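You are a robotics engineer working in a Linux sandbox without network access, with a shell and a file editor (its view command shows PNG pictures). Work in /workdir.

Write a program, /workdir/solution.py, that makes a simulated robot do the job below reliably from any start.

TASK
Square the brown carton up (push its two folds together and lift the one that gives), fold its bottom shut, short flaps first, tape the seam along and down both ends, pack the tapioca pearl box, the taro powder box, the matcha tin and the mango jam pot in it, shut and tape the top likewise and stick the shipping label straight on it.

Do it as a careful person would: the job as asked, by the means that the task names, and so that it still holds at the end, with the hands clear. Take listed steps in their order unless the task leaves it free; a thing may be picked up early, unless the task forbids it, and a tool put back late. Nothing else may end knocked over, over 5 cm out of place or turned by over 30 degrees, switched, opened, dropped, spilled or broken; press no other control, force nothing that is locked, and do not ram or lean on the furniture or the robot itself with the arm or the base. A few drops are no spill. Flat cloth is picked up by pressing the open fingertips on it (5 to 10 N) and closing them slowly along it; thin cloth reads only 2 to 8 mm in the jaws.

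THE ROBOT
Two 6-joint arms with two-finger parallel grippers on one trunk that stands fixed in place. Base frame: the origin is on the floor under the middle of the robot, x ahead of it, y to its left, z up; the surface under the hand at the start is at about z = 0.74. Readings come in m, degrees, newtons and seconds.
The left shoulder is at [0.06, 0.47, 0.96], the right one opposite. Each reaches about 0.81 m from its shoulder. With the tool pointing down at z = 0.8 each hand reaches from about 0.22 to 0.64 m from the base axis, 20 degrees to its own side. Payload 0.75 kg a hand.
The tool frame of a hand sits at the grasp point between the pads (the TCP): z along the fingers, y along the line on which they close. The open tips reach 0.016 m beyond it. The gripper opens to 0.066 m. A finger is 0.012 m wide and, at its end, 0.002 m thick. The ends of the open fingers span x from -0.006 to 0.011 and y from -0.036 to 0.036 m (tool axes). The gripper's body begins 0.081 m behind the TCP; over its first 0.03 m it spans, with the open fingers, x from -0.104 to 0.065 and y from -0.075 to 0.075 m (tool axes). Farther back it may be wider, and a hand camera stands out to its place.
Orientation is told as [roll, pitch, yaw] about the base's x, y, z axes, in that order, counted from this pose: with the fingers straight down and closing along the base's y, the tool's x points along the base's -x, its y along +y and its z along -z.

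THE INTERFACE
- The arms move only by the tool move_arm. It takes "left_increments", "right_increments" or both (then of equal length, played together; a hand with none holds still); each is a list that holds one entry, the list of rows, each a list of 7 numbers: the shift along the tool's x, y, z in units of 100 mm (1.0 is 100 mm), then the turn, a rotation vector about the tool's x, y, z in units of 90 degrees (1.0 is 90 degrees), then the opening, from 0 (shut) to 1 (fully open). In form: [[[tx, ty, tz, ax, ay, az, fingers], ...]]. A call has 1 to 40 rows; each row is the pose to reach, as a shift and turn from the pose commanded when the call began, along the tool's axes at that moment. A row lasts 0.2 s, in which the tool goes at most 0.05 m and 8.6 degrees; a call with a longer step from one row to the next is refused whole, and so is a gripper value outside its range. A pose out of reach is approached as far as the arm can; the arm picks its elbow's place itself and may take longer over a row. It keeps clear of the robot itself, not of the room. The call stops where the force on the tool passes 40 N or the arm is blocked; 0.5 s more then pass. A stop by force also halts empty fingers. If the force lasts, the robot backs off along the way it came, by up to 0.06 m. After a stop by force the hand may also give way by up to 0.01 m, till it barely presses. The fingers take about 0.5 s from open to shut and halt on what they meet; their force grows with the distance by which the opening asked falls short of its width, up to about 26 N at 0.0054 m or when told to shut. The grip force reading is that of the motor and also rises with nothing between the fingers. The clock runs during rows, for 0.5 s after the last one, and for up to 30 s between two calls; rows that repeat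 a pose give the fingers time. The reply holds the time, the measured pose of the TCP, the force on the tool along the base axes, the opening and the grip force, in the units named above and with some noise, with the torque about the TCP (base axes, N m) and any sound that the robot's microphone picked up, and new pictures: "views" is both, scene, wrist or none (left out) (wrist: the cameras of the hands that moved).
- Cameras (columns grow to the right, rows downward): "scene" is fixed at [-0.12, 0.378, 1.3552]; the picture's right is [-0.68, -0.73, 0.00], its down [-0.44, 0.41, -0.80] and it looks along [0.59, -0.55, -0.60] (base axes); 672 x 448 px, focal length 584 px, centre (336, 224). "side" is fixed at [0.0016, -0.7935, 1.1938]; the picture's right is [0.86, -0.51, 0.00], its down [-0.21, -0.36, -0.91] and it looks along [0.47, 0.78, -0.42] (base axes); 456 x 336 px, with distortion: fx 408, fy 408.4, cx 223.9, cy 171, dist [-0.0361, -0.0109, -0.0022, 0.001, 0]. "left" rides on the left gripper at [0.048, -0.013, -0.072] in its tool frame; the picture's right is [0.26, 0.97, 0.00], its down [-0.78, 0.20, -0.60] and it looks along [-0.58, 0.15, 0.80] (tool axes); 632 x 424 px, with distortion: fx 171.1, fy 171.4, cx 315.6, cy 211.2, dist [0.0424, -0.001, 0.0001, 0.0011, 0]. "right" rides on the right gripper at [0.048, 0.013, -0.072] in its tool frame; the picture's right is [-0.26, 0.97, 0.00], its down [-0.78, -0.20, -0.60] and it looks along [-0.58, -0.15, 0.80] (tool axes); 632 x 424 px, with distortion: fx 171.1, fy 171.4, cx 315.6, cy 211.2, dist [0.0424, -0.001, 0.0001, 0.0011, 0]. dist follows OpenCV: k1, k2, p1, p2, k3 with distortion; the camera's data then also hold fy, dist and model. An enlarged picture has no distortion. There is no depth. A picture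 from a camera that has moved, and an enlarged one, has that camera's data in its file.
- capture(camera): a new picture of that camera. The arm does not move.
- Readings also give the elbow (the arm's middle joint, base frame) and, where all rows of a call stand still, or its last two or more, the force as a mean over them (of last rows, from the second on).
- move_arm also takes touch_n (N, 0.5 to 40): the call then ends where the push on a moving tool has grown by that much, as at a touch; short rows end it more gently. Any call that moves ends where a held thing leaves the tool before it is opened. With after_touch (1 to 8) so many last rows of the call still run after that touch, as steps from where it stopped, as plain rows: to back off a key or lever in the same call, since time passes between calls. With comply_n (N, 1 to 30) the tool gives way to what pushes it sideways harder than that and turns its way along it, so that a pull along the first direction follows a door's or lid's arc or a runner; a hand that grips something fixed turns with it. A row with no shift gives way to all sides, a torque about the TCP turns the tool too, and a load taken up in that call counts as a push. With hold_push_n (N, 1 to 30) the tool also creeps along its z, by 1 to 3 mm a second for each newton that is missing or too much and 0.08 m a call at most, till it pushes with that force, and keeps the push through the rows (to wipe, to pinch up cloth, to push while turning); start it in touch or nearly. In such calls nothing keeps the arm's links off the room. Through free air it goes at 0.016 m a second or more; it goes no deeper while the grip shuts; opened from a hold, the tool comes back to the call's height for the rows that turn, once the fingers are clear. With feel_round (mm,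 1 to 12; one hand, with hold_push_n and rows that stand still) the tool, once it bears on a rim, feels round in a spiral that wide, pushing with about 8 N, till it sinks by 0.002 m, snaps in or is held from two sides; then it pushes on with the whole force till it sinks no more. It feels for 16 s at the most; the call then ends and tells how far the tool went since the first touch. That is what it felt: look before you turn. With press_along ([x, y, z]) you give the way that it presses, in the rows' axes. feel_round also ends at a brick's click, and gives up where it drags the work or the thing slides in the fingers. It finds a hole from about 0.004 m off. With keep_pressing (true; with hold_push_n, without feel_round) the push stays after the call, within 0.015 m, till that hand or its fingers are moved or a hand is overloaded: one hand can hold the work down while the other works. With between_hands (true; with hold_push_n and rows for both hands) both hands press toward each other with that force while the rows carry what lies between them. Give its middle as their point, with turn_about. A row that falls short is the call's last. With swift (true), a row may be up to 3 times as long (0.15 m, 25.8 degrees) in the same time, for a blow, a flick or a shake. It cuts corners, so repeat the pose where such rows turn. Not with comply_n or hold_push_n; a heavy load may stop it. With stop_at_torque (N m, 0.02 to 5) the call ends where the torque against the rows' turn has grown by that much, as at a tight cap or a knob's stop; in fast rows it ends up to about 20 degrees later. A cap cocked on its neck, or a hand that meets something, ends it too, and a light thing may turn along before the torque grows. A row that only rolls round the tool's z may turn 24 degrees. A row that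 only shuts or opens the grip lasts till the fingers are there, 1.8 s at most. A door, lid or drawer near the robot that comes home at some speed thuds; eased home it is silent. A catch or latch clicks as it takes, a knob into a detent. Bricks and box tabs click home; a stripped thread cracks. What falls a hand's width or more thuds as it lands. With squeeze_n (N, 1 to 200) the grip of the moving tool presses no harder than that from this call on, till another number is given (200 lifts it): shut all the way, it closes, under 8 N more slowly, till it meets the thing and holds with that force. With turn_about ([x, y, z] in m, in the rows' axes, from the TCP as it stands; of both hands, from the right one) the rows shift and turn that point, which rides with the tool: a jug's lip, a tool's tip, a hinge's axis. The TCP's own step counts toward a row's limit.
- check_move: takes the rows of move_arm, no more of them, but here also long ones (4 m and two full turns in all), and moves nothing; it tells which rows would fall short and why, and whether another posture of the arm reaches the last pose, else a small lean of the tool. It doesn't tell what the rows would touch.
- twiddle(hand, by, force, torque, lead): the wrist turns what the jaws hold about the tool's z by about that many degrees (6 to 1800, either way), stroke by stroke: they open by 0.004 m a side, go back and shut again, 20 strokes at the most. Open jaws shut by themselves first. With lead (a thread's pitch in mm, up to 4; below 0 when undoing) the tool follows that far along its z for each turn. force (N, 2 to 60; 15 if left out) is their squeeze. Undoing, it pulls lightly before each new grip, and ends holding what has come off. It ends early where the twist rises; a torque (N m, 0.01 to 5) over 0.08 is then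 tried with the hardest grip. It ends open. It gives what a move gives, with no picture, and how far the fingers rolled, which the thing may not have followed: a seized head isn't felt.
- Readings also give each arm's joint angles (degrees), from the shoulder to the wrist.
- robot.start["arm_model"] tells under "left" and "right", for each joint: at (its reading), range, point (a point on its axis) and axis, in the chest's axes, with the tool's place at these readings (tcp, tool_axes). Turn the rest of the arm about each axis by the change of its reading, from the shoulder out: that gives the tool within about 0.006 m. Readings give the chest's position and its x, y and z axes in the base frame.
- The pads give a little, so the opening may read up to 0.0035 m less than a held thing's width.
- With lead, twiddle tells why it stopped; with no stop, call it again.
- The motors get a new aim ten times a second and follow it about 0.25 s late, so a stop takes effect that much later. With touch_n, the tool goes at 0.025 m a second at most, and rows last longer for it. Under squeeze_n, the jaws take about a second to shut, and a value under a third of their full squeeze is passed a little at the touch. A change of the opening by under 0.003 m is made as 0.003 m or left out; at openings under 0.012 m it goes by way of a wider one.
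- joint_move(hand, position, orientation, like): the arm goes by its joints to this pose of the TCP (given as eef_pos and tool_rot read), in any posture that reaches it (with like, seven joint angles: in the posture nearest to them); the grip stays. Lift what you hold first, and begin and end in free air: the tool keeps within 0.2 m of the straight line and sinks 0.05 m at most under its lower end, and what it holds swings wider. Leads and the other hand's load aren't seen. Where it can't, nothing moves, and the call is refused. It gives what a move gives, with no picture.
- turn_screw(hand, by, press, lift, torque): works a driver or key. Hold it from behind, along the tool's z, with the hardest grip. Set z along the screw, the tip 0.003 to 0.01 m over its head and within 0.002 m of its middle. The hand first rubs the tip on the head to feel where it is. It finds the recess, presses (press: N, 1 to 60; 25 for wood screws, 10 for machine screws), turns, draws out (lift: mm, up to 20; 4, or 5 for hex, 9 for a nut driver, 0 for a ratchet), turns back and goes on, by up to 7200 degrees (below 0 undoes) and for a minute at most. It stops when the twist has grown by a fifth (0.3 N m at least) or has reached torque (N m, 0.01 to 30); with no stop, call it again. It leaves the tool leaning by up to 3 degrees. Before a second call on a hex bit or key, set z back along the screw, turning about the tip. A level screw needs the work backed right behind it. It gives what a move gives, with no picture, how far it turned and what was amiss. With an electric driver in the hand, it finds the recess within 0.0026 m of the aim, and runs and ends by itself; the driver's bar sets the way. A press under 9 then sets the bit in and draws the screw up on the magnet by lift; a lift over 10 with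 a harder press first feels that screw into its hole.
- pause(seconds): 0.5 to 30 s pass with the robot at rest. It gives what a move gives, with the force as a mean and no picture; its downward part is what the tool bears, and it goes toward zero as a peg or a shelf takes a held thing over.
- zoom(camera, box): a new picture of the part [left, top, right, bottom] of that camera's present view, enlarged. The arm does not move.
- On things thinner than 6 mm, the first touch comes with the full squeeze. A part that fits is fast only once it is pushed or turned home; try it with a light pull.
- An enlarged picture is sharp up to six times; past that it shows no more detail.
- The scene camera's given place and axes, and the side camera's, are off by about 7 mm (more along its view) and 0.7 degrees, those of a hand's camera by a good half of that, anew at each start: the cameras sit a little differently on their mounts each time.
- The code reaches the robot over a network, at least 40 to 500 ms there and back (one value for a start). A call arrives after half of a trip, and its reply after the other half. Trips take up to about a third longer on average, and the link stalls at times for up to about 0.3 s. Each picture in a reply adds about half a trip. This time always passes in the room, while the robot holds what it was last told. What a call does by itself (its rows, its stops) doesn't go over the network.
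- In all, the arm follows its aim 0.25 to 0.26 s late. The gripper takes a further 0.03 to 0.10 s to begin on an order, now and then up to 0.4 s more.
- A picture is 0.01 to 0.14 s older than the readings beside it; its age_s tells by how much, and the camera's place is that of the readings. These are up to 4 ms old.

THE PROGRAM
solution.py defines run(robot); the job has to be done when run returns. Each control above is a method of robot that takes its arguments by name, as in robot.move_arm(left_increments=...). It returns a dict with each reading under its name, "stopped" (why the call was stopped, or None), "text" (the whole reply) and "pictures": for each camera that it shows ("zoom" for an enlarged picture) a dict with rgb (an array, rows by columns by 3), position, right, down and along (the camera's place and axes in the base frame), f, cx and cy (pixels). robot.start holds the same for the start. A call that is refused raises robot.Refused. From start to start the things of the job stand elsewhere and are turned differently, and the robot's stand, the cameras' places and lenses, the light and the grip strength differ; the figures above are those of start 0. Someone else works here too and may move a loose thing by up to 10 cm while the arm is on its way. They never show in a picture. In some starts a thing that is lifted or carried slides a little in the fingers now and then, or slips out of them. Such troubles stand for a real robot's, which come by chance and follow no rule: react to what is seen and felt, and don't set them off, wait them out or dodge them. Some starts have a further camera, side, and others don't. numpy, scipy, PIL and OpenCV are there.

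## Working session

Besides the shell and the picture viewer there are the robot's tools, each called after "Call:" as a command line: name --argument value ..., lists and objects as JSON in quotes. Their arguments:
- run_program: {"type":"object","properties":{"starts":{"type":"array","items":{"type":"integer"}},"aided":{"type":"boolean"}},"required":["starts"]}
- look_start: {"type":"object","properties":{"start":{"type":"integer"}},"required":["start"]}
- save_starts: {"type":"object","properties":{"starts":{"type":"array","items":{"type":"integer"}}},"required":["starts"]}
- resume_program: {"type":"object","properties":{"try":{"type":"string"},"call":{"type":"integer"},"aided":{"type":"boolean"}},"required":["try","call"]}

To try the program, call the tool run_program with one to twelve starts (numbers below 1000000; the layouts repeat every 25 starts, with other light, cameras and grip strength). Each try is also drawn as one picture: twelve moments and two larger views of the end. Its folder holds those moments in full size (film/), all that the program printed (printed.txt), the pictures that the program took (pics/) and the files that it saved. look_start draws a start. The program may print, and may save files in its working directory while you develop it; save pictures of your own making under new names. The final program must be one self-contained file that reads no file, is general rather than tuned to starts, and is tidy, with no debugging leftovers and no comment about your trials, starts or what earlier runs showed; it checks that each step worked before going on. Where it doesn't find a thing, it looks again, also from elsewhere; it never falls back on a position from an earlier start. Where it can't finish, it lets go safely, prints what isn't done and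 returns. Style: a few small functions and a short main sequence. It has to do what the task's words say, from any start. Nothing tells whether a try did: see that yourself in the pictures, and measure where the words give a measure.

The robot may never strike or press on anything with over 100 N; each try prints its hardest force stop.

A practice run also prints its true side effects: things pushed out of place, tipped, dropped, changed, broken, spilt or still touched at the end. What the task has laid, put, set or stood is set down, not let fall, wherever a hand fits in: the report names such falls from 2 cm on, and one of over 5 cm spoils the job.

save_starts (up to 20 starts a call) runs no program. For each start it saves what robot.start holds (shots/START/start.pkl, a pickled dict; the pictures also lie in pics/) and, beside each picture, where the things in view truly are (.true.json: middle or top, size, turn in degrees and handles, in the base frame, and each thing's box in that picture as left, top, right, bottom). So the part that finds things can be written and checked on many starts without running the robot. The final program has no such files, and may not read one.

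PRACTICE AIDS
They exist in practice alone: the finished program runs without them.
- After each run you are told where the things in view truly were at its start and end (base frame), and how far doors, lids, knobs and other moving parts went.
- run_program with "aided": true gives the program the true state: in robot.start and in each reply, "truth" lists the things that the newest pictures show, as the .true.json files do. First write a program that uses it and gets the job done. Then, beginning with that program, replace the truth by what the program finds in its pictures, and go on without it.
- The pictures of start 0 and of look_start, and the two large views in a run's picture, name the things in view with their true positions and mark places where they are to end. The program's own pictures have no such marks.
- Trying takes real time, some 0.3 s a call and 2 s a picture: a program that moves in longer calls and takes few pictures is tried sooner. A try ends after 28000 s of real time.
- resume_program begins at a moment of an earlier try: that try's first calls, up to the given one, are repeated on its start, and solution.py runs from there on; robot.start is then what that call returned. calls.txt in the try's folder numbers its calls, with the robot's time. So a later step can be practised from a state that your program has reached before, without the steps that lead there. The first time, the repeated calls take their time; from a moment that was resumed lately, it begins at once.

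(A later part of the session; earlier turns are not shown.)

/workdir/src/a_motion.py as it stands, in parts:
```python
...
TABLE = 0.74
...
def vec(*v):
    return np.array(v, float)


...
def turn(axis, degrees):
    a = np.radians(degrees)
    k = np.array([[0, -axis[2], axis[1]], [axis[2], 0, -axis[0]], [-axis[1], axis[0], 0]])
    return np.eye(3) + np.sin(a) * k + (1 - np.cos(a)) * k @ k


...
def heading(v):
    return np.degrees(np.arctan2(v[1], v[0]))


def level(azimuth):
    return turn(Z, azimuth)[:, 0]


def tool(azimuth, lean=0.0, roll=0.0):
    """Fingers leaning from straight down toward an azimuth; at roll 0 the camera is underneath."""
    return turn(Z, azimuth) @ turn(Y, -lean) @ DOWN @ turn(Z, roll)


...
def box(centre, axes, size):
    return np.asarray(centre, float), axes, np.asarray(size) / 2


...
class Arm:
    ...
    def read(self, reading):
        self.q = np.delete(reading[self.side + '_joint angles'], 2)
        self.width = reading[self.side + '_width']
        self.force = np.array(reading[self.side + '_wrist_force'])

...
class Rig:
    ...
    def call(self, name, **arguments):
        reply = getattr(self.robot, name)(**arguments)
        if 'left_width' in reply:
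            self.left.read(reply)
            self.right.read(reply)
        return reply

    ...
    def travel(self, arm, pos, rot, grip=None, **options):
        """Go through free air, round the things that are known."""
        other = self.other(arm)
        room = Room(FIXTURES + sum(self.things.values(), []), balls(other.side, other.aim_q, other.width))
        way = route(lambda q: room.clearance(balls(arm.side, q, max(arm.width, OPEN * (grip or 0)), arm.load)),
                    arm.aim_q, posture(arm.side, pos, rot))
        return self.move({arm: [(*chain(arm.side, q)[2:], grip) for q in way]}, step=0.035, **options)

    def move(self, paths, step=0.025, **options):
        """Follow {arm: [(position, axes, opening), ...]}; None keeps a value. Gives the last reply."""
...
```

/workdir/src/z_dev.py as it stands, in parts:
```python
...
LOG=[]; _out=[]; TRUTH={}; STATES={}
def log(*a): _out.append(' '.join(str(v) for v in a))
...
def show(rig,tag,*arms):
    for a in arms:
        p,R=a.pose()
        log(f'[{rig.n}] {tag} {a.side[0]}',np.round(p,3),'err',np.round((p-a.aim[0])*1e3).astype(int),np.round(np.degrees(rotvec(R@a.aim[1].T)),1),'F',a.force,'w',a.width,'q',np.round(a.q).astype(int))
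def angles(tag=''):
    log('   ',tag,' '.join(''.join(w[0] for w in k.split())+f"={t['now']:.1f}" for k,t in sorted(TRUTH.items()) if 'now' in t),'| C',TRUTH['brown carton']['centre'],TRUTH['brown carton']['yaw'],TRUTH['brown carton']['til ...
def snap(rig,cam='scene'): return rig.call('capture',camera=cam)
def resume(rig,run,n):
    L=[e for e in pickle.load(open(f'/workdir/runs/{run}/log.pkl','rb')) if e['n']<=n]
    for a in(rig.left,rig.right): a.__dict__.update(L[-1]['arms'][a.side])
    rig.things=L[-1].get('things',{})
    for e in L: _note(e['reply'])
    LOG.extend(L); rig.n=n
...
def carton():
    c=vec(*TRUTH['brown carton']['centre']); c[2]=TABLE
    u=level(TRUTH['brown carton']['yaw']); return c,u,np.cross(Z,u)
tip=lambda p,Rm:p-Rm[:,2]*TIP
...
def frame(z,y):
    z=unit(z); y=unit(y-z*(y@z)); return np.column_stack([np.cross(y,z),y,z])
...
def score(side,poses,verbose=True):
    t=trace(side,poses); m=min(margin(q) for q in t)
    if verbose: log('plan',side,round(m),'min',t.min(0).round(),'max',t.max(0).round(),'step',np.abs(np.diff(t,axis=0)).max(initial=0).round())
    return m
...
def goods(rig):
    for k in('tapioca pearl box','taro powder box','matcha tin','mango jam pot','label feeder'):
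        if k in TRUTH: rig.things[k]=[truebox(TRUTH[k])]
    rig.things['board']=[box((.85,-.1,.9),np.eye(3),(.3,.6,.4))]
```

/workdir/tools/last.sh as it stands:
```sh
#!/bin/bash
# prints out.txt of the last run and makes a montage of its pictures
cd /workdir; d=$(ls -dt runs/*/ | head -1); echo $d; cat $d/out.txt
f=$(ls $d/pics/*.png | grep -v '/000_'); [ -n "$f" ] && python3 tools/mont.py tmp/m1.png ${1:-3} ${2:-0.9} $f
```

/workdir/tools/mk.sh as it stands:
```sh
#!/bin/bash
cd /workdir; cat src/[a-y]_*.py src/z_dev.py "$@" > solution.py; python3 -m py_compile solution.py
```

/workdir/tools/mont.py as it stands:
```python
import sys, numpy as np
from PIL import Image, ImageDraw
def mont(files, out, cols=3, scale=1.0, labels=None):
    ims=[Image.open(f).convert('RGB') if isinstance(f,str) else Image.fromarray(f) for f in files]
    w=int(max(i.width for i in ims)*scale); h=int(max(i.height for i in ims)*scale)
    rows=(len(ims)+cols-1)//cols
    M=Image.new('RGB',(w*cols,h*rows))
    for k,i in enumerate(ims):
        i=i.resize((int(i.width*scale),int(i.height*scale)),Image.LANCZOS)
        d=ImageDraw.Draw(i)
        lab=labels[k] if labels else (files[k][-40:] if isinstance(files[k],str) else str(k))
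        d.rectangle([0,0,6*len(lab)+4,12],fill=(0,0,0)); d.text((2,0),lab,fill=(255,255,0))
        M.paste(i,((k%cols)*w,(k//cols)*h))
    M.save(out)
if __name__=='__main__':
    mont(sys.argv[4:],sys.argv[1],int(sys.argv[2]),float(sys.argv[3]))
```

View /workdir/tmp/m1.png

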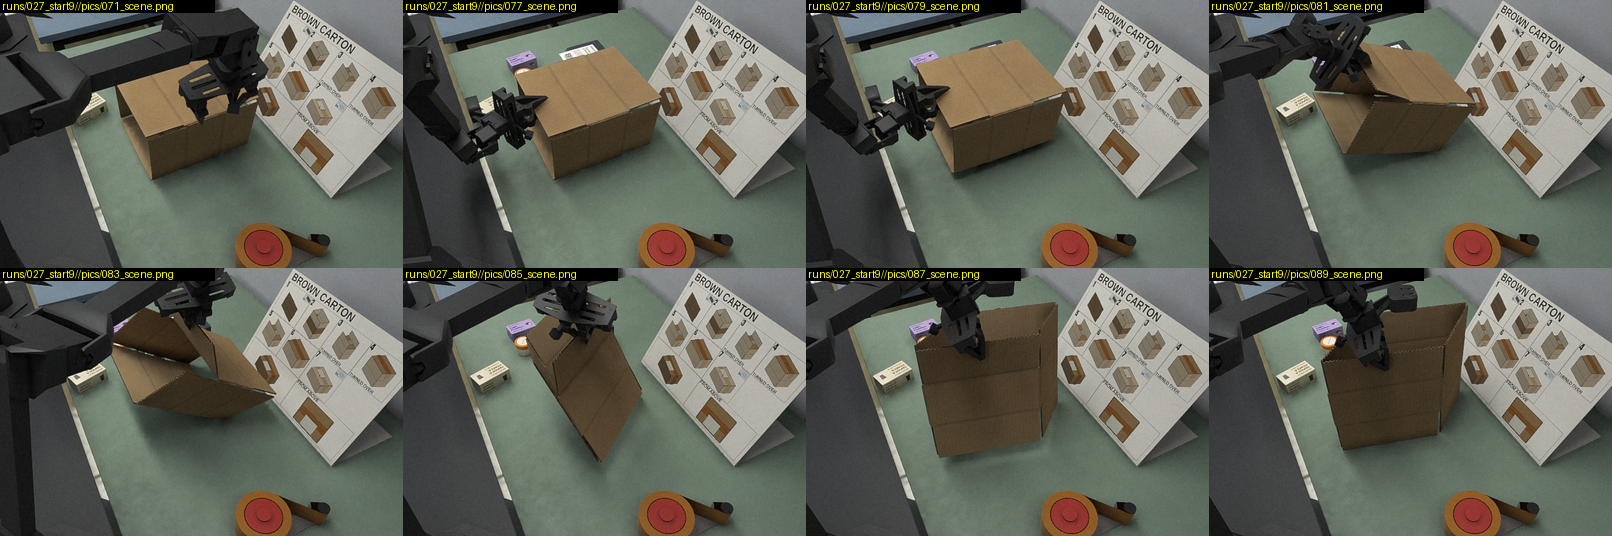

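```bash
cd /workdir && cat > exp/e10.py <<'E'
def main(rig):
    resume(rig,'027_start9',57); L,R=rig.left,rig.right
    c,u,v=carton(); g,R0=R.aim
    P=[]
    for a in range(0,91,10):
        s,k=np.sin(np.radians(a)),np.cos(np.radians(a))
        p=g-.02*v+.13*(1-k)*v+.04*u*a/90; p[2]=TABLE+.2465*s+.175*k+.015
        P.append((p,turn(-u,a)@R0))
    T2=turn(Z,165-360-heading(u))@turn(-u,90); c2=vec(.42,-.14,TABLE); g2=c2+T2@Z*.087+(.1365+.11)*Z
    P+=[(g2+.02*Z,T2@R0),(g2,T2@R0)]
    go=lambda i,j,**k:rig.move({R:[(*p,None) for p in P[i:j]]},**k)
    for i,j in((0,1),(1,4),(4,7),(7,10),(10,11),(11,12)):
        go(i,j,step=.015); angles(i)
    show(rig,'down',R); snap(rig); angles(); log(TRUTH['inside'])
    # the left hand folds the near short flap
    t=TRUTH['right bottom flap']; log(t); h=vec(*t['pivot']); u=level(TRUTH['brown carton']['yaw'])
    th=TRUTH['right wall']['now']; n=-turn(Z,90-th)@u; log(n)
    goods(rig); rig.things['carton']=[box(vec(*TRUTH['inside']['top'][:2],.876),turn(Z,heading(u)),(.28,.18,.273))]
    RL=tool(-35,45); side=np.cross(Z,n)*.03
    def at(a,r=.07): a=np.radians(a); return tip(h+side+r*(np.cos(a)*Z+np.sin(a)*n)+.004*(np.sin(a)*Z-np.cos(a)*n),RL)
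    rig.travel(L,at(0)-.04*n,RL,grip=0)
    prev=0
    for a in(0,10,30,0,60,0,90,20,120,40):
        rig.move({L:[(at(k),None,None) for k in np.linspace(prev,a,int(abs(a-prev)/8)+2)[1:]]},step=.01); prev=a; angles(a); show(rig,'',L)
        if a in(90,120): snap(rig)
E
tools/mk.sh exp/e10.py
```

```text
(no output)
```

Call:
resume_program --try "027_start9" --call 57 --aided true

```text
start 9: the program ran to its end; ended at 170 s after 20 calls; force stops 0; side effects: parcel back bottom is still touched; picture: runs/028_start9/film.png
truly, at the start (base frame, m): brown carton middle [0.39, -0.105, 0.742], turned -90.0 degrees; tapioca pearl box middle [0.25, 0.088, 0.76], turned -162.0 degrees; brown carton inside top [0.345, -0.105, 0.828], turned -90.0 degrees; taro powder box middle [0.399, 0.269, 0.758], turned 6.0 degrees; matcha tin middle [0.445, 0.09, 0.76], turned -90.0 degrees; mango jam pot middle [0.379, 0.181, 0.76], turned -120.0 degrees; shipping label middle [0.555, 0.14, 0.815], turned -90.0 degrees; brown carton left bottom flap middle [0.3, -0.07, 0.749], turned to 0.0 degrees (shut 90.0, open 0.0); brown carton front bottom flap middle [0.296, -0.105, 0.742], turned to 0.0 degrees (shut 90.0, open 0.0); brown carton left wall middle [0.39, -0.07, 0.749], turned to 2.0 degrees (shut 90.0, open 0.0); label feeder middle [0.581, 0.14, 0.777], turned -90.0 degrees; brown carton back bottom flap middle [0.296, -0.275, 0.752], turned to 0.0 degrees (shut 90.0, open 0.0); brown carton left top flap middle [0.48, -0.07, 0.749], turned to 0.0 degrees (shut 90.0, open 0.0); brown carton back wall middle [0.39, -0.275, 0.752], turned to 178.0 degrees (shut 90.0, open 0.0); brown carton front top flap middle [0.484, -0.105, 0.742],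 turned to 0.0 degrees (shut 90.0, open 0.0); brown carton right bottom flap middle [0.3, -0.31, 0.745], turned to -0.0 degrees (shut 90.0, open 0.0)
truly, at the end (base frame, m): brown carton middle [0.524, -0.111, 0.876], turned 165.0 degrees; tapioca pearl box middle [0.25, 0.088, 0.76], turned -162.0 degrees; brown carton inside top [0.501, -0.194, 0.921], turned 165.0 degrees; taro powder box middle [0.399, 0.269, 0.758], turned 6.0 degrees; matcha tin middle [0.445, 0.09, 0.76], turned -90.0 degrees; mango jam pot middle [0.379, 0.181, 0.76], turned -120.0 degrees; shipping label middle [0.555, 0.14, 0.815], turned -90.0 degrees; brown carton back bottom flap middle [0.396, -0.227, 0.97], turned to -0.0 degrees (shut 90.0, open 0.0); brown carton right bottom flap middle [0.344, -0.136, 0.966], turned to 1.5 degrees (shut 90.0, open 0.0); brown carton back wall middle [0.396, -0.227, 0.876], turned to 123.3 degrees (shut 90.0, open 0.0); brown carton right wall middle [0.343, -0.135, 0.876], turned to 56.7 degrees (shut 90.0, open 0.0); brown carton front bottom flap middle [0.524, -0.111, 0.97], turned to -0.0 degrees (shut 90.0, open 0.0); brown carton left bottom flap middle [0.577, -0.202, 0.966], turned to 0.0 degrees (shut 90.0, open 0.0); brown carton back top flap middle [0.396, -0.227, 0.783], turned to -1.2 degrees (shut 90.0, open 0.0); brown carton right top flap middle [0.343, -0.135, 0.787], turned to -0.0 degrees (shut 90.0, open 0.0); brown carton left wall middle [0.577, -0.202, 0.876], turned to 56.7 degrees (shut 90.0, open 0.0)
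truly, parts that move: brown carton left bottom flap turns from 90 (shut) to 0 (open) degrees: 0 at the start, 0 to 0 on the way, 0 at the end; brown carton front bottom flap turns from 90 (shut) to 0 (open) degrees: 0 at the start, -0.1 to 0 on the way, -0 at the end; brown carton left wall turns from 90 (shut) to 0 (open) degrees: 2 at the start, 2 to 82.6 on the way, 56.7 at the end; brown carton back bottom flap turns from 90 (shut) to 0 (open) degrees: 0 at the start, -2.5 to 1.4 on the way, -0 at the end; brown carton left top flap turns from 90 (shut) to 0 (open) degrees: 0 at the start, 0 to 0 on the way, 0 at the end; brown carton back wall turns from 90 (shut) to 0 (open) degrees: 178 at the start, 97.4 to 178 on the way, 123.3 at the end; brown carton front top flap turns from 90 (shut) to 0 (open) degrees: 0 at the start, 0 to 0.3 on the way, 0.3 at the end; brown carton right bottom flap turns from 90 (shut) to 0 (open) degrees: -0 at the start, -0 to 3 on the way, 1.5 at the end
```

```bash
cd /workdir && tools/last.sh 4 0.6
```

```text
runs/028_start9/
    0 bbf=1.4 btf=-1.1 bw=98.3 fbf=-0.0 ftf=0.1 lbf=0.0 ltf=0.0 lw=81.7 rbf=0.4 rtf=-0.0 rw=81.7 | C [0.43, -0.096, 0.757] -90.0 3
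    1 bbf=1.3 btf=-1.1 bw=98.3 fbf=-0.0 ftf=0.1 lbf=0.0 ltf=0.0 lw=81.7 rbf=0.4 rtf=-0.0 rw=81.7 | C [0.348, -0.109, 0.829] -90.0 32
    4 bbf=-0.7 btf=-1.1 bw=98.3 fbf=-0.0 ftf=0.1 lbf=0.0 ltf=0.0 lw=81.7 rbf=0.4 rtf=-0.0 rw=81.7 | C [0.298, -0.125, 0.872] -90.0 60
    7 bbf=-2.4 btf=-1.1 bw=98.3 fbf=-0.0 ftf=0.1 lbf=0.0 ltf=0.0 lw=81.7 rbf=0.4 rtf=-0.0 rw=81.7 | C [0.288, -0.14, 0.883] -89.0 87
    10 bbf=-2.5 btf=-1.1 bw=98.3 fbf=-0.0 ftf=0.1 lbf=0.0 ltf=0.0 lw=81.7 rbf=0.4 rtf=-0.0 rw=81.7 | C [0.462, -0.07, 0.89] 165.0 87
    11 bbf=-0.2 btf=-1.1 bw=98.3 fbf=-0.0 ftf=0.1 lbf=0.0 ltf=0.0 lw=81.7 rbf=0.4 rtf=-0.0 rw=81.7 | C [0.465, -0.067, 0.876] 165.0 90
[63] down r [ 0.397 -0.226  0.985] err [-1 -2 -1] [-0.1 -0.1 -0.4] F [-0.1  0.5  2.8] w 0.0026 q [ 45   5 101 -23  65  69]
     bbf=-0.2 btf=-1.1 bw=98.3 fbf=-0.0 ftf=0.1 lbf=0.0 ltf=0.0 lw=81.7 rbf=0.4 rtf=-0.0 rw=81.7 | C [0.465, -0.067, 0.876] 165.0 90
{'name': 'brown carton inside', 'top': [0.442, -0.151, 0.921], 'size': [0.228, 0.158], 'yaw': 165.0}
{'name': 'brown carton right bottom flap', 'centre': [0.313, -0.114, 0.966], 'handles': [[0.325, -0.089, 1.001]], 'moves': 'turns', 'axis': [0.4, 0.92, 0.0], 'pivot': [0.313, -0.114, 0.923], 'now': 0.4, 'shut_open': [90.0, 0.0]}
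[ 0.9932 -0.1167  0.    ]
    0 bbf=-0.2 btf=-1.1 bw=98.4 fbf=-0.0 ftf=0.1 lbf=0.0 ltf=0.0 lw=81.6 rbf=0.4 rtf=-0.0 rw=81.6 | C [0.465, -0.067, 0.876] 165.0 90
[66]  l [ 0.303 -0.078  1.004] err [ 0 -1  0] [0.2 0.3 0.3] F [-2.   4.7 -1.2] w 0.0 q [ 74  26  74 -34  49  54]
    10 bbf=-0.1 btf=-1.1 bw=98.4 fbf=-0.0 ftf=0.1 lbf=0.0 ltf=0.0 lw=81.6 rbf=1.4 rtf=-0.0 rw=81.6 | C [0.465, -0.067, 0.876] 165.0 90
[67]  l [ 0.313 -0.08   1.004] err [-2 -1  0] [ 0.1 -0.  -0.4] F [-2.1  6.1 -0.7] w 0.0 q [ 73  27  73 -33  48  52]
    30 bbf=-0.1 btf=-1.1 bw=108.1 fbf=-0.0 ftf=0.1 lbf=0.0 ltf=0.0 lw=71.9 rbf=3.0 rtf=-0.0 rw=71.9 | C [0.49, -0.081, 0.876] 165.0 90
[68]  l [ 0.336 -0.084  0.997] err [-3 -3  1] [ 0.2  0.2 -0.3] F [-2.1  5.1 -1. ] w 0.0 q [ 70  30  70 -31  47  49]
    0 bbf=-0.1 btf=-1.1 bw=108.2 fbf=-0.0 ftf=0.1 lbf=0.0 ltf=0.0 lw=71.8 rbf=1.4 rtf=-0.0 rw=71.8 | C [0.49, -0.081, 0.876] 165.0 90
[69]  l [ 0.302 -0.076  1.002] err [-1  1 -2] [0.3 0.1 0.1] F [ 1.4 -7.4 -0.2] w 0.0 q [ 74  26  75 -34  48  54]
    60 bbf=-0.1 btf=-1.2 bw=118.9 fbf=-0.0 ftf=0.1 lbf=0.0 ltf=0.0 lw=61.1 rbf=2.9 rtf=-0.0 rw=61.1 | C [0.515, -0.101, 0.876] 165.0 90
[70]  l [ 0.363 -0.086  0.973] err [-2 -1  0] [-0.2  0.3 -0.1] F [-2.6  4.9  1. ] w 0.0 q [ 67  33  69 -31  43  48]
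    0 bbf=-0.1 btf=-1.2 bw=119.0 fbf=-0.0 ftf=0.1 lbf=0.0 ltf=0.0 lw=61.0 rbf=1.4 rtf=-0.0 rw=61.0 | C [0.516, -0.101, 0.876] 165.0 90
[71]  l [ 0.304 -0.077  1.002] err [ 0  0 -2] [ 0.1  0.1 -0.1] F [ 1.4 -6.7 -0.1] w 0.0 q [ 74  26  75 -34  48  54]
    90 bbf=-0.1 btf=-1.2 bw=123.0 fbf=-0.0 ftf=0.1 lbf=0.0 ltf=0.0 lw=57.0 rbf=2.0 rtf=-0.0 rw=57.0 | C [0.524, -0.11, 0.876] 165.0 90
[72]  l [ 0.375 -0.086  0.938] err [-2  0 -1] [ 0.2  0.  -0.1] F [-0.3  0.8  1.2] w 0.0 q [ 66  36  70 -33  39  51]
    20 bbf=-0.1 btf=-1.2 bw=123.0 fbf=-0.0 ftf=0.1 lbf=0.0 ltf=0.0 lw=57.0 rbf=1.5 rtf=-0.0 rw=57.0 | C [0.524, -0.11, 0.876] 165.0 90
[74]  l [ 0.327 -0.08   1.001] err [ 0  0 -1] [0.4 0.2 0.1] F [ 3.  -7.  -0.4] w 0.0 q [ 71  28  71 -32  48  50]
    120 bbf=-0.0 btf=-1.2 bw=123.3 fbf=-0.0 ftf=0.3 lbf=0.0 ltf=0.0 lw=57.0 rbf=1.5 rtf=-0.0 rw=56.7 | C [0.524, -0.111, 0.876] 165.0 90
[75]  l [ 0.369 -0.085  0.903] err [0 0 0] [-0.1  0.1 -0.2] F [-0.4 -0.7  1.7] w 0.0 q [ 67  38  74 -38  35  57]
    40 bbf=-0.0 btf=-1.2 bw=123.3 fbf=-0.0 ftf=0.3 lbf=0.0 ltf=0.0 lw=56.7 rbf=1.5 rtf=-0.0 rw=56.7 | C [0.524, -0.111, 0.876] 165.0 90
[77]  l [ 0.35  -0.081  0.987] err [ 1  1 -4] [0.6 0.4 0.2] F [ 1.7 -6.5 -1.8] w 0.0 q [ 69  31  69 -31  46  48]
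```

View /workdir/tmp/m1.png

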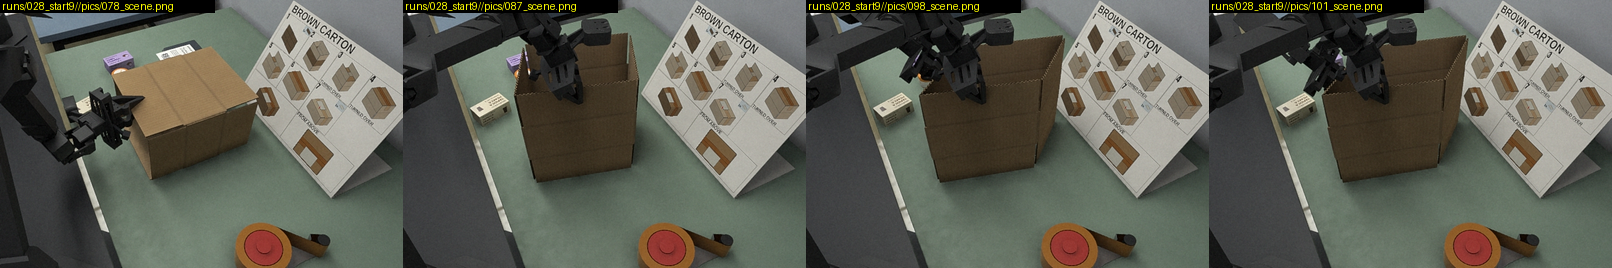

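```bash
cd /workdir && cat >> src/z_dev.py <<'E'
def standing():
    t=TRUTH; c=(vec(*t['brown carton']['centre'])+vec(*t['back wall']['centre']))/2; c[2]=TABLE
    u=level(t['brown carton']['yaw']); return c,u
E
cat > exp/e11.py <<'E'
def main(rig):
    resume(rig,'028_start9',61); L,R=rig.left,rig.right
    p=R.aim[0].copy(); p[2]=TABLE+.2465; p[0]+=.02
    rig.go(R,p,step=.01); rig.go(R,grip=.5); rig.go(R,p-.07*R.aim[1][:,2]); angles('down')
    c,u=standing(); w=np.cross(Z,u); log(c,u)
    goods(rig); rig.things['carton']=[box(c+.1365*Z,turn(Z,heading(u)),(.27,.18,.273))]
    def at(s,a,r=.06,gap=.004):
        n=-s*u; k=np.radians(a); lean=np.interp(a,[0,60,135],[50,40,20])
        Rm=tool(heading(n),lean,180)
        return tip(c+.12*s*u+.1865*Z+r*(np.cos(k)*Z+np.sin(k)*n)+gap*(np.sin(k)*Z-np.cos(k)*n),Rm),Rm,1.0
    for a,s in((R,1),(L,-1)):
        score(a.side,[at(s,k) for k in(0,45,90,135)])
        rig.travel(a,*at(s,0,gap=.05))
    prev=0
    for k in(0,10,0,30,0,60,0,90,0,120,20,140,40):
        rig.move({a:[at(s,j) for j in np.linspace(prev,k,int(abs(k-prev)/8)+2)[1:]] for a,s in((R,1),(L,-1))},step=.012); angles(k)
        if k>prev: show(rig,'',L,R)
        if k in(90,140,40): snap(rig)
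        prev=k
E
tools/mk.sh exp/e11.py
```

```text
(no output)
```

Call:
resume_program --try "028_start9" --call 61 --aided true

```text
start 9: the program ran to its end; ended at 187 s after 21 calls; force stops 0; side effects: none; picture: runs/029_start9/film.png
truly, at the start (base frame, m): brown carton middle [0.39, -0.105, 0.742], turned -90.0 degrees; tapioca pearl box middle [0.25, 0.088, 0.76], turned -162.0 degrees; brown carton inside top [0.345, -0.105, 0.828], turned -90.0 degrees; taro powder box middle [0.399, 0.269, 0.758], turned 6.0 degrees; matcha tin middle [0.445, 0.09, 0.76], turned -90.0 degrees; mango jam pot middle [0.379, 0.181, 0.76], turned -120.0 degrees; shipping label middle [0.555, 0.14, 0.815], turned -90.0 degrees; brown carton left bottom flap middle [0.3, -0.07, 0.749], turned to 0.0 degrees (shut 90.0, open 0.0); brown carton front bottom flap middle [0.296, -0.105, 0.742], turned to 0.0 degrees (shut 90.0, open 0.0); brown carton left wall middle [0.39, -0.07, 0.749], turned to 2.0 degrees (shut 90.0, open 0.0); label feeder middle [0.581, 0.14, 0.777], turned -90.0 degrees; brown carton back bottom flap middle [0.296, -0.275, 0.752], turned to 0.0 degrees (shut 90.0, open 0.0); brown carton left top flap middle [0.48, -0.07, 0.749], turned to 0.0 degrees (shut 90.0, open 0.0); brown carton back wall middle [0.39, -0.275, 0.752], turned to 178.0 degrees (shut 90.0, open 0.0); brown carton front top flap middle [0.484, -0.105, 0.742], turned to 0.0 degrees (shut 90.0, open 0.0); brown carton right bottom flap middle [0.3, -0.31, 0.745], turned to -0.0 degrees (shut 90.0, open 0.0)
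truly, at the end (base frame, m): brown carton middle [0.364, -0.216, 0.876], turned -7.0 degrees; tapioca pearl box middle [0.25, 0.088, 0.76], turned -162.0 degrees; brown carton inside top [0.375, -0.13, 0.921], turned -7.0 degrees; taro powder box middle [0.399, 0.269, 0.758], turned 6.0 degrees; matcha tin middle [0.445, 0.09, 0.76], turned -90.0 degrees; mango jam pot middle [0.379, 0.181, 0.76], turned -120.0 degrees; shipping label middle [0.555, 0.14, 0.815], turned -90.0 degrees; brown carton front bottom flap middle [0.364, -0.215, 0.97], turned to 1.3 degrees (shut 90.0, open 0.0); brown carton back bottom flap middle [0.472, -0.08, 0.97], turned to -0.8 degrees (shut 90.0, open 0.0); brown carton left bottom flap middle [0.297, -0.133, 0.966], turned to -0.5 degrees (shut 90.0, open 0.0); brown carton back wall middle [0.472, -0.081, 0.876], turned to 122.2 degrees (shut 90.0, open 0.0); brown carton left wall middle [0.297, -0.133, 0.876], turned to 57.8 degrees (shut 90.0, open 0.0); brown carton right bottom flap middle [0.538, -0.164, 0.966], turned to 0.6 degrees (shut 90.0, open 0.0); brown carton right wall middle [0.539, -0.164, 0.876], turned to 57.8 degrees (shut 90.0, open 0.0); brown carton front top flap middle [0.364, -0.216, 0.783], turned to 0.9 degrees (shut 90.0, open 0.0); brown carton back top flap middle [0.472, -0.08, 0.783], turned to -0.8 degrees (shut 90.0, open 0.0)
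truly, parts that move: brown carton left bottom flap turns from 90 (shut) to 0 (open) degrees: 0 at the start, -0.5 to 7.9 on the way, -0.5 at the end; brown carton front bottom flap turns from 90 (shut) to 0 (open) degrees: 0 at the start, -2.4 to 2 on the way, 1.3 at the end; brown carton left wall turns from 90 (shut) to 0 (open) degrees: 2 at the start, 2 to 81.8 on the way, 57.8 at the end; brown carton back bottom flap turns from 90 (shut) to 0 (open) degrees: 0 at the start, -3.1 to 1.4 on the way, -0.8 at the end; brown carton left top flap turns from 90 (shut) to 0 (open) degrees: 0 at the start, 0 to 1.3 on the way, 0.8 at the end; brown carton back wall turns from 90 (shut) to 0 (open) degrees: 178 at the start, 98.2 to 178 on the way, 122.2 at the end; brown carton front top flap turns from 90 (shut) to 0 (open) degrees: 0 at the start, -0.4 to 0.9 on the way, 0.9 at the end; brown carton right bottom flap turns from 90 (shut) to 0 (open) degrees: -0 at the start, -0 to 7.6 on the way, 0.6 at the end
```

```bash
cd /workdir && tools/last.sh 4 0.6
```

```text
runs/029_start9/
    down bbf=-0.4 btf=-0.9 bw=98.3 fbf=-0.0 ftf=0.1 lbf=0.0 ltf=0.0 lw=81.7 rbf=0.4 rtf=-0.0 rw=81.7 | C [0.304, -0.139, 0.876] -89.0 90
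[ 0.39 -0.15  0.74] [ 0.0175 -0.9998  0.    ]
plan right 47 min [  5.   1. 110.  23.  52.  72.] max [ 27.  11. 115.  54.  70. 103.] step 7.0
plan left 18 min [ 46.  24.  39.  12.  44. 109.] max [ 55.  52.  83.  49.  72. 144.] step 9.0
    0 bbf=-0.4 btf=-0.9 bw=98.3 fbf=-0.0 ftf=0.1 lbf=2.4 ltf=1.3 lw=81.7 rbf=2.1 rtf=-0.0 rw=81.7 | C [0.302, -0.153, 0.876] -81.0 90
    10 bbf=-0.4 btf=-0.9 bw=101.5 fbf=-0.0 ftf=0.1 lbf=7.9 ltf=1.3 lw=78.5 rbf=7.6 rtf=-0.0 rw=78.5 | C [0.298, -0.153, 0.876] -78.0 90
[68]  l [ 0.391 -0.021  0.996] err [ 4  3 -1] [ 0.2 -0.3  0.4] F [-4.7  6.2 -0.7] w 0.0658 q [ 45  25  80  48  45 111]
[68]  r [ 0.393 -0.28   0.997] err [ 0 -4  0] [-0.1 -0.3 -0.5] F [ 0.2 -2.2 -2.6] w 0.0656 q [  8   1 114  51  69  75]
    0 bbf=-0.4 btf=-0.9 bw=103.4 fbf=-0.0 ftf=0.1 lbf=1.4 ltf=1.3 lw=76.6 rbf=2.4 rtf=-0.0 rw=76.6 | C [0.295, -0.154, 0.876] -76.0 90
    30 bbf=-1.3 btf=-0.9 bw=128.7 fbf=-1.3 ftf=0.1 lbf=4.7 ltf=1.3 lw=51.3 rbf=4.2 rtf=-0.0 rw=51.3 | C [0.276, -0.161, 0.876] -47.0 90
[70]  l [ 0.389 -0.042  0.99 ] err [ 0  3 -2] [ 0.2 -0.3  0. ] F [-4.7  5.9 -0.6] w 0.0658 q [ 48  29  72  41  48 119]
[70]  r [ 0.394 -0.258  0.993] err [ 2 -3  1] [ 0.  -0.8 -0.5] F [-3.2 -2.7  0.1] w 0.0656 q [ 12   1 113  48  65  80]
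    0 bbf=-1.3 btf=-0.9 bw=119.6 fbf=-1.3 ftf=0.1 lbf=1.5 ltf=1.3 lw=60.4 rbf=1.4 rtf=-0.0 rw=60.4 | C [0.278, -0.169, 0.876] -50.0 90
    60 bbf=-3.1 btf=-1.3 bw=146.7 fbf=-2.4 ftf=0.1 lbf=4.4 ltf=1.3 lw=33.3 rbf=5.0 rtf=-0.0 rw=33.3 | C [0.276, -0.144, 0.876] -37.0 90
[72]  l [ 0.387 -0.071  0.982] err [-1 -1 10] [-1.2  0.2  0.6] F [-4.6  6.4  5.1] w 0.066 q [ 51  35  62  33  52 128]
[72]  r [ 0.394 -0.234  0.971] err [ 3 -3 -1] [-0.5  0.2 -0.4] F [-3.4 -2.9  0.2] w 0.0655 q [ 18   4 111  43  60  86]
    0 bbf=-1.4 btf=0.1 bw=119.2 fbf=-1.2 ftf=0.1 lbf=0.8 ltf=1.2 lw=60.8 rbf=1.4 rtf=-0.0 rw=60.8 | C [0.32, -0.18, 0.876] -25.0 90
    90 bbf=-0.0 btf=-0.8 bw=141.9 fbf=0.8 ftf=0.9 lbf=1.0 ltf=1.2 lw=38.1 rbf=1.2 rtf=-0.0 rw=38.1 | C [0.334, -0.197, 0.876] -5.0 90
[74]  l [ 0.393 -0.078  0.946] err [4 4 2] [ 0.2 -0.1  0.5] F [-5.   7.4 -1.4] w 0.0658 q [ 52  44  50  23  61 136]
[74]  r [ 0.394 -0.222  0.943] err [ 2 -4 -1] [-0.2 -0.1 -0.3] F [-3.5 -2.7 -0.1] w 0.0655 q [ 24   7 110  35  56  94]
    0 bbf=-0.0 btf=-0.8 bw=119.6 fbf=0.8 ftf=0.9 lbf=0.1 ltf=0.8 lw=60.4 rbf=1.2 rtf=-0.0 rw=60.4 | C [0.342, -0.177, 0.876] -17.0 90
    120 bbf=0.7 btf=-0.8 bw=142.0 fbf=2.0 ftf=0.4 lbf=-0.1 ltf=0.8 lw=38.0 rbf=1.1 rtf=-0.0 rw=38.0 | C [0.347, -0.203, 0.876] -1.0 90
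[77]  l [ 0.395 -0.079  0.934] err [ 6 -1 19] [-2.  -1.4  0. ] F [-2.7  4.4  8.3] w 0.0658 q [ 54  49  41  17  68 140]
[77]  r [ 0.395 -0.221  0.921] err [4 2 6] [ 0.9 -1.2 -0. ] F [-4.8 -3.5  9.5] w 0.0656 q [ 27   9 109  26  53 100]
    20 bbf=0.6 btf=-0.7 bw=119.6 fbf=1.4 ftf=0.4 lbf=-0.2 ltf=0.8 lw=60.4 rbf=1.0 rtf=-0.0 rw=60.4 | C [0.357, -0.21, 0.876] -12.0 90
    140 bbf=0.1 btf=1.6 bw=140.1 fbf=1.4 ftf=-0.4 lbf=-0.5 ltf=0.8 lw=39.9 rbf=0.8 rtf=-0.0 rw=39.9 | C [0.355, -0.2, 0.876] -1.0 90
[79]  l [ 0.394 -0.069  0.922] err [ 6 -2 24] [-2.2 -1.8  0.1] F [ 4.9 -5.3  8.7] w 0.0658 q [ 54  49  41  14  70 141]
[79]  r [ 0.395 -0.22   0.919] err [ 4 14 21] [ 2.3 -3.2  2.1] F [-4.2  1.4 28.7] w 0.0656 q [ 28   9 109  22  52 102]
    40 bbf=-0.8 btf=-0.8 bw=122.2 fbf=1.3 ftf=0.9 lbf=-0.5 ltf=0.8 lw=57.8 rbf=0.6 rtf=-0.0 rw=57.8 | C [0.364, -0.216, 0.876] -7.0 90
```

View /workdir/tmp/m1.png

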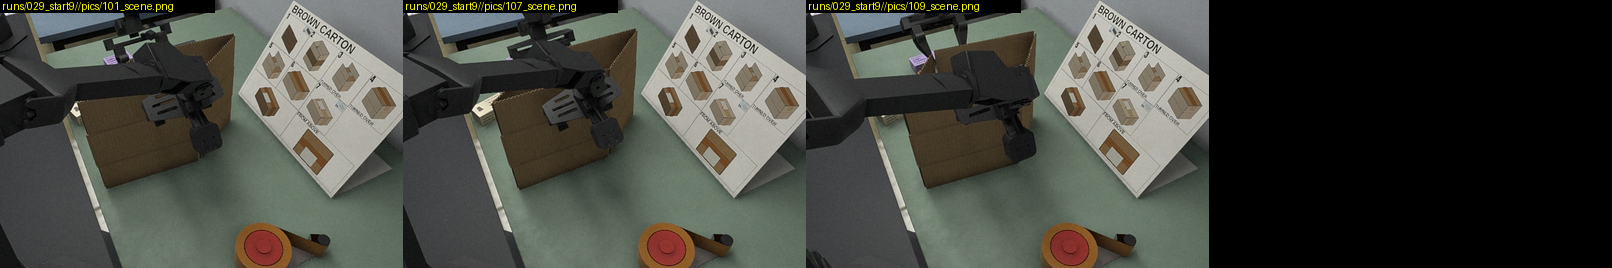

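```bash
cd /workdir && cat > exp/e11.py <<'E'
def main(rig):
    resume(rig,'029_start9',62); L,R=rig.left,rig.right
    R.push=-6*Z; rig.go(R,R.aim[0]+.001*Z); angles('down')
    c,u=standing(); w=np.cross(Z,u); log(c,u)
    hb=vec(*TRUTH['back wall']['centre'][:2],TABLE)
    goods(rig); rig.things['carton']=[box(c+.1365*Z,turn(Z,heading(u)),(.27,.18,.273))]
    def at(s,a,r=.065,gap=.004):
        n=-s*u; k=np.radians(a); lean=np.interp(a,[0,60,135],[50,40,25])
        Rm=tool(heading(n)+25,lean,180)
        return tip(hb-w*np.interp(a,[30,80],[.045,.08])+.12*s*u+.1865*Z+r*(np.cos(k)*Z+np.sin(k)*n)+gap*(np.sin(k)*Z-np.cos(k)*n),Rm),Rm,0.
    score('left',[at(-1,k) for k in(0,45,90,135)])
    rig.travel(L,*at(-1,0,gap=.05))
    prev=0
    for k in(0,10,20,0,30,0,45,0,60,0,90,0,120,20):
        rig.move({L:[at(-1,j) for j in np.linspace(prev,k,int(abs(k-prev)/8)+2)[1:]]},step=.012); angles(k)
        if k>prev: show(rig,'',L)
        if k in(45,90,120): snap(rig)
        prev=k
E
tools/mk.sh exp/e11.py
sed -i 's/^def angles.*/def angles(tag="",keys=None):/' src/z_dev.py
python3 - <<'E'
s=open('/workdir/src/z_dev.py').read()
s=s.replace("for k,t in sorted(TRUTH.items()) if 'now' in t)","for k,t in sorted(TRUTH.items()) if 'now' in t and abs(t['now'])>1.6 and k not in('left wall','back wall'))")
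open('/workdir/src/z_dev.py','w').write(s)
E
tools/mk.sh exp/e11.py
```

```text
(no output)
```

Call:
resume_program --try "029_start9" --call 62 --aided true

```text
start 9: the program ran to its end; ended at 176 s after 19 calls; force stops 0; side effects: parcel left bottom is still touched; parcel back bottom is still touched; picture: runs/030_start9/film.png
truly, at the start (base frame, m): brown carton middle [0.39, -0.105, 0.742], turned -90.0 degrees; tapioca pearl box middle [0.25, 0.088, 0.76], turned -162.0 degrees; brown carton inside top [0.345, -0.105, 0.828], turned -90.0 degrees; taro powder box middle [0.399, 0.269, 0.758], turned 6.0 degrees; matcha tin middle [0.445, 0.09, 0.76], turned -90.0 degrees; mango jam pot middle [0.379, 0.181, 0.76], turned -120.0 degrees; shipping label middle [0.555, 0.14, 0.815], turned -90.0 degrees; brown carton left bottom flap middle [0.3, -0.07, 0.749], turned to 0.0 degrees (shut 90.0, open 0.0); brown carton front bottom flap middle [0.296, -0.105, 0.742], turned to 0.0 degrees (shut 90.0, open 0.0); brown carton left wall middle [0.39, -0.07, 0.749], turned to 2.0 degrees (shut 90.0, open 0.0); label feeder middle [0.581, 0.14, 0.777], turned -90.0 degrees; brown carton back bottom flap middle [0.296, -0.275, 0.752], turned to 0.0 degrees (shut 90.0, open 0.0); brown carton left top flap middle [0.48, -0.07, 0.749], turned to 0.0 degrees (shut 90.0, open 0.0); brown carton back wall middle [0.39, -0.275, 0.752], turned to 178.0 degrees (shut 90.0, open 0.0); brown carton front top flap middle [0.484, -0.105, 0.742], turned to 0.0 degrees (shut 90.0, open 0.0); brown carton right bottom flap middle [0.3, -0.31, 0.745], turned to -0.0 degrees (shut 90.0, open 0.0)
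truly, at the end (base frame, m): brown carton middle [0.316, -0.221, 0.877], turned -91.0 degrees; tapioca pearl box middle [0.25, 0.088, 0.76], turned -162.0 degrees; brown carton inside top [0.403, -0.222, 0.921], turned -91.0 degrees; taro powder box middle [0.399, 0.269, 0.758], turned 6.0 degrees; matcha tin middle [0.445, 0.09, 0.76], turned -90.0 degrees; mango jam pot middle [0.379, 0.181, 0.76], turned -120.0 degrees; shipping label middle [0.555, 0.14, 0.815], turned -90.0 degrees; brown carton back bottom flap middle [0.481, -0.169, 0.97], turned to 0.4 degrees (shut 90.0, open 0.0); brown carton left bottom flap middle [0.401, -0.076, 0.966], turned to 3.8 degrees (shut 90.0, open 0.0); brown carton back wall middle [0.482, -0.169, 0.876], turned to 71.7 degrees (shut 90.0, open 0.0); brown carton left wall middle [0.4, -0.073, 0.877], turned to 108.3 degrees (shut 90.0, open 0.0); brown carton right bottom flap middle [0.398, -0.316, 0.967], turned to 0.4 degrees (shut 90.0, open 0.0); brown carton front bottom flap middle [0.316, -0.221, 0.971], turned to -0.0 degrees (shut 90.0, open 0.0); brown carton right wall middle [0.398, -0.316, 0.877], turned to 108.3 degrees (shut 90.0, open 0.0); brown carton back top flap middle [0.482, -0.169, 0.783], turned to -0.4 degrees (shut 90.0, open 0.0); brown carton left top flap middle [0.4, -0.074, 0.787], turned to 1.2 degrees (shut 90.0, open 0.0)
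truly, parts that move: brown carton left bottom flap turns from 90 (shut) to 0 (open) degrees: 0 at the start, 0 to 13.1 on the way, 3.8 at the end; brown carton front bottom flap turns from 90 (shut) to 0 (open) degrees: 0 at the start, 0 to 0 on the way, -0 at the end; brown carton left wall turns from 90 (shut) to 0 (open) degrees: 2 at the start, 2 to 128.8 on the way, 108.3 at the end; brown carton back bottom flap turns from 90 (shut) to 0 (open) degrees: 0 at the start, -4.4 to 1.4 on the way, 0.4 at the end; brown carton left top flap turns from 90 (shut) to 0 (open) degrees: 0 at the start, 0 to 1.3 on the way, 1.2 at the end; brown carton back wall turns from 90 (shut) to 0 (open) degrees: 178 at the start, 51.2 to 178 on the way, 71.7 at the end; brown carton front top flap turns from 90 (shut) to 0 (open) degrees: 0 at the start, 0 to 0 on the way, 0 at the end; brown carton right bottom flap turns from 90 (shut) to 0 (open) degrees: -0 at the start, -0 to 0.4 on the way, 0.4 at the end
```

```bash
cd /workdir && tools/last.sh 4 0.6
```

```text
runs/030_start9/
    down rw=81.7 | C [0.304, -0.138, 0.877] -90.0 90
[ 0.39 -0.15  0.74] [ 0. -1.  0.]
plan left 3 min [ 50.  24.  48.   3.  28. 148.] max [ 59.  49.  81.  25.  59. 172.] step 10.0
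    0 lbf=5.1 rw=81.7 | C [0.305, -0.139, 0.876] -90.0 90
    10 lbf=9.9 rw=81.9 | C [0.305, -0.14, 0.876] -90.0 90
[66]  l [ 0.435 -0.031  1.003] err [9 8 1] [-0.1 -0.3  1.1] F [-3.7  5.5 -1. ] w 0.0 q [ 49  26  77  23  31 150]
    20 lbf=13.1 rw=95.7 | C [0.304, -0.181, 0.876] -90.0 90
[67]  l [ 0.434 -0.044  1.001] err [8 6 1] [ 0.4 -0.2  1.1] F [-3.8  6.5 -0.9] w 0.0 q [ 50  28  72  19  35 155]
    0 rw=99.8 | C [0.306, -0.193, 0.876] -90.0 90
    30 lbf=11.4 rw=105.4 | C [0.312, -0.213, 0.876] -90.0 90
[69]  l [ 0.434 -0.052  0.995] err [ 8  9 -1] [ 0.2 -0.2  0.8] F [-4.   9.4  1. ] w 0.0 q [ 51  31  68  17  37 156]
    0 rw=90.1 | C [0.307, -0.168, 0.876] -90.0 90
    45 bbf=-2.8 lbf=9.7 rw=117.5 | C [0.326, -0.248, 0.876] -91.0 90
[71]  l [ 0.418 -0.071  0.987] err [2 4 0] [ 0.5 -0.2  0.3] F [-5.3 10.6 -0.4] w 0.0 q [ 54  34  63  13  41 162]
    0 rw=96.4 | C [0.309, -0.187, 0.876] -91.0 90
    60 bbf=-4.4 lbf=11.7 rw=120.5 | C [0.33, -0.258, 0.876] -91.0 90
[74]  l [ 0.405 -0.085  0.977] err [0 2 2] [ 0.2 -0.   0.1] F [-7.1  9.8  0. ] w 0.0 q [ 56  36  60  11  44 165]
    0 rw=101.4 | C [0.312, -0.203, 0.876] -91.0 90
    90 lbf=2.9 rw=126.5 | C [0.343, -0.274, 0.877] -91.0 90
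[76]  l [ 0.391 -0.097  0.946] err [-1  2  2] [ 0.1 -0.1 -0. ] F [-4.3  8.  -1.2] w 0.0 q [ 58  42  54   7  50 169]
    0 rw=127.2 | C [0.342, -0.272, 0.876] -90.0 90
    120 lbf=1.7 rw=128.8 | C [0.345, -0.275, 0.876] -90.0 90
[79]  l [ 0.39  -0.096  0.915] err [-3 -2  3] [-0.4 -0.2 -0.3] F [-2.8  3.9  0.2] w 0.0 q [ 58  47  48   7  56 169]
    20 lbf=3.8 rw=109.1 | C [0.317, -0.223, 0.877] -91.0 90
```

View /workdir/tmp/m1.png

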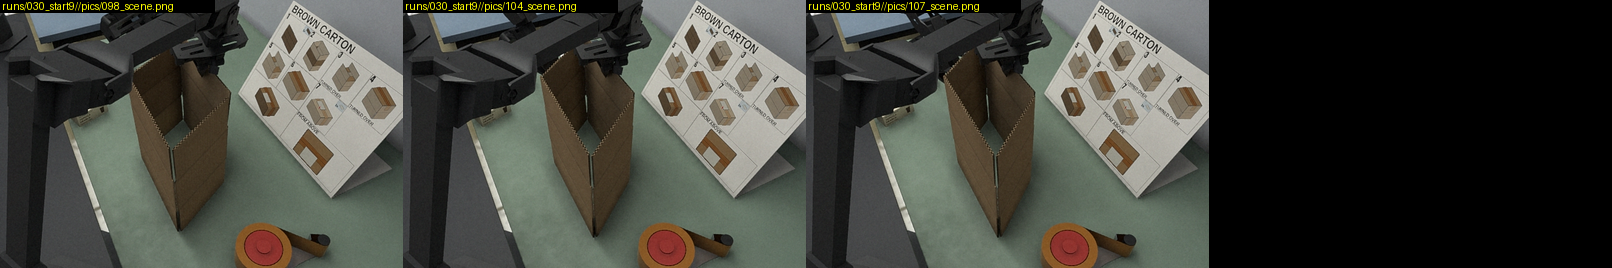

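```bash
cd /workdir && cat > exp/e11.py <<'E'
def main(rig):
    resume(rig,'028_start9',61); L,R=rig.left,rig.right
    p=R.aim[0]+vec(.01,-.08,0); rig.go(R,p); p[2]=TABLE+.2465
    rig.go(R,p,step=.01); rig.go(R,grip=.5); rig.go(R,p-.07*R.aim[1][:,2]); angles('down')
    c,u=standing(); w=np.cross(Z,u); log(c,u)
    goods(rig); rig.things['carton']=[box(c+.1365*Z,turn(Z,heading(u)),(.27,.18,.273))]
    t=TRUTH['left bottom flap']; h=vec(*t['pivot']); n=turn(Z,90-TRUTH['right wall']['now'])@u; e=np.cross(Z,n); log(t,n)
    def at(a,r=.062):
        T=turn(e,a); Rm=T@frame(-Z,-n); 
        return h+T@(r*Z-.002*n)+.02*Rm[:,0],Rm
    score('right',[at(k) for k in(0,30,60)])
    rig.travel(R,*at(0,.11),grip=.6)
    now=0
    for k in(15,30,45,62):
        rig.go(R,*at(now),step=.012); rig.go(R,grip=0)
        rig.move({R:[(*at(j),None) for j in np.linspace(now,k,int(abs(k-now)/5)+2)[1:]]},step=.012); angles(k); show(rig,'',R); log(LOG[-1]['reply']['right_ft_torque'])
        if k>40: snap(rig)
        rig.go(R,grip=1); angles('open')
        rig.move({R:[(*at(j),None) for j in np.linspace(k,k*.4,5)[1:]]},step=.012); angles('back')
        now=TRUTH['left bottom flap']['now']; h=vec(*TRUTH['left bottom flap']['pivot'])
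    rig.call('pause',seconds=20); angles(); snap(rig)
E
tools/mk.sh exp/e11.py
```

```text
(no output)
```

Call:
resume_program --try "028_start9" --call 61 --aided true

```text
start 9: the program ran to its end; ended at 210 s after 29 calls; force stops 0; side effects: none; picture: runs/031_start9/film.png
truly, at the start (base frame, m): brown carton middle [0.39, -0.105, 0.742], turned -90.0 degrees; tapioca pearl box middle [0.25, 0.088, 0.76], turned -162.0 degrees; brown carton inside top [0.345, -0.105, 0.828], turned -90.0 degrees; taro powder box middle [0.399, 0.269, 0.758], turned 6.0 degrees; matcha tin middle [0.445, 0.09, 0.76], turned -90.0 degrees; mango jam pot middle [0.379, 0.181, 0.76], turned -120.0 degrees; shipping label middle [0.555, 0.14, 0.815], turned -90.0 degrees; brown carton left bottom flap middle [0.3, -0.07, 0.749], turned to 0.0 degrees (shut 90.0, open 0.0); brown carton front bottom flap middle [0.296, -0.105, 0.742], turned to 0.0 degrees (shut 90.0, open 0.0); brown carton left wall middle [0.39, -0.07, 0.749], turned to 2.0 degrees (shut 90.0, open 0.0); label feeder middle [0.581, 0.14, 0.777], turned -90.0 degrees; brown carton back bottom flap middle [0.296, -0.275, 0.752], turned to 0.0 degrees (shut 90.0, open 0.0); brown carton left top flap middle [0.48, -0.07, 0.749], turned to 0.0 degrees (shut 90.0, open 0.0); brown carton back wall middle [0.39, -0.275, 0.752], turned to 178.0 degrees (shut 90.0, open 0.0); brown carton front top flap middle [0.484, -0.105, 0.742], turned to 0.0 degrees (shut 90.0, open 0.0); brown carton right bottom flap middle [0.3, -0.31, 0.745], turned to -0.0 degrees (shut 90.0, open 0.0)
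truly, at the end (base frame, m): brown carton middle [0.329, -0.287, 0.876], turned -78.0 degrees; tapioca pearl box middle [0.25, 0.088, 0.76], turned -162.0 degrees; brown carton inside top [0.414, -0.269, 0.921], turned -78.0 degrees; taro powder box middle [0.399, 0.269, 0.758], turned 6.0 degrees; matcha tin middle [0.445, 0.09, 0.76], turned -90.0 degrees; mango jam pot middle [0.379, 0.181, 0.76], turned -120.0 degrees; shipping label middle [0.555, 0.14, 0.815], turned -90.0 degrees; brown carton left bottom flap middle [0.393, -0.175, 0.961], turned to 28.6 degrees (shut 90.0, open 0.0); brown carton left wall middle [0.39, -0.154, 0.876], turned to 86.4 degrees (shut 90.0, open 0.0); brown carton front bottom flap middle [0.328, -0.287, 0.97], turned to -1.4 degrees (shut 90.0, open 0.0); brown carton back bottom flap middle [0.502, -0.261, 0.97], turned to -1.5 degrees (shut 90.0, open 0.0); brown carton back wall middle [0.501, -0.261, 0.876], turned to 93.6 degrees (shut 90.0, open 0.0); brown carton left top flap middle [0.39, -0.155, 0.787], turned to 1.2 degrees (shut 90.0, open 0.0); brown carton right bottom flap middle [0.44, -0.393, 0.966], turned to 0.4 degrees (shut 90.0, open 0.0); brown carton front top flap middle [0.33, -0.286, 0.783], turned to 0.5 degrees (shut 90.0, open 0.0); brown carton right wall middle [0.44, -0.393, 0.876], turned to 86.4 degrees (shut 90.0, open 0.0)
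truly, parts that move: brown carton left bottom flap turns from 90 (shut) to 0 (open) degrees: 0 at the start, 0 to 59.1 on the way, 28.6 at the end; brown carton front bottom flap turns from 90 (shut) to 0 (open) degrees: 0 at the start, -5.8 to 0 on the way, -1.4 at the end; brown carton left wall turns from 90 (shut) to 0 (open) degrees: 2 at the start, 2 to 86.7 on the way, 86.4 at the end; brown carton back bottom flap turns from 90 (shut) to 0 (open) degrees: 0 at the start, -2.5 to 1.4 on the way, -1.5 at the end; brown carton left top flap turns from 90 (shut) to 0 (open) degrees: 0 at the start, 0 to 1.3 on the way, 1.2 at the end; brown carton back wall turns from 90 (shut) to 0 (open) degrees: 178 at the start, 93.3 to 178 on the way, 93.6 at the end; brown carton front top flap turns from 90 (shut) to 0 (open) degrees: 0 at the start, 0 to 0.5 on the way, 0.5 at the end; brown carton right bottom flap turns from 90 (shut) to 0 (open) degrees: -0 at the start, -0 to 0.4 on the way, 0.4 at the end
```

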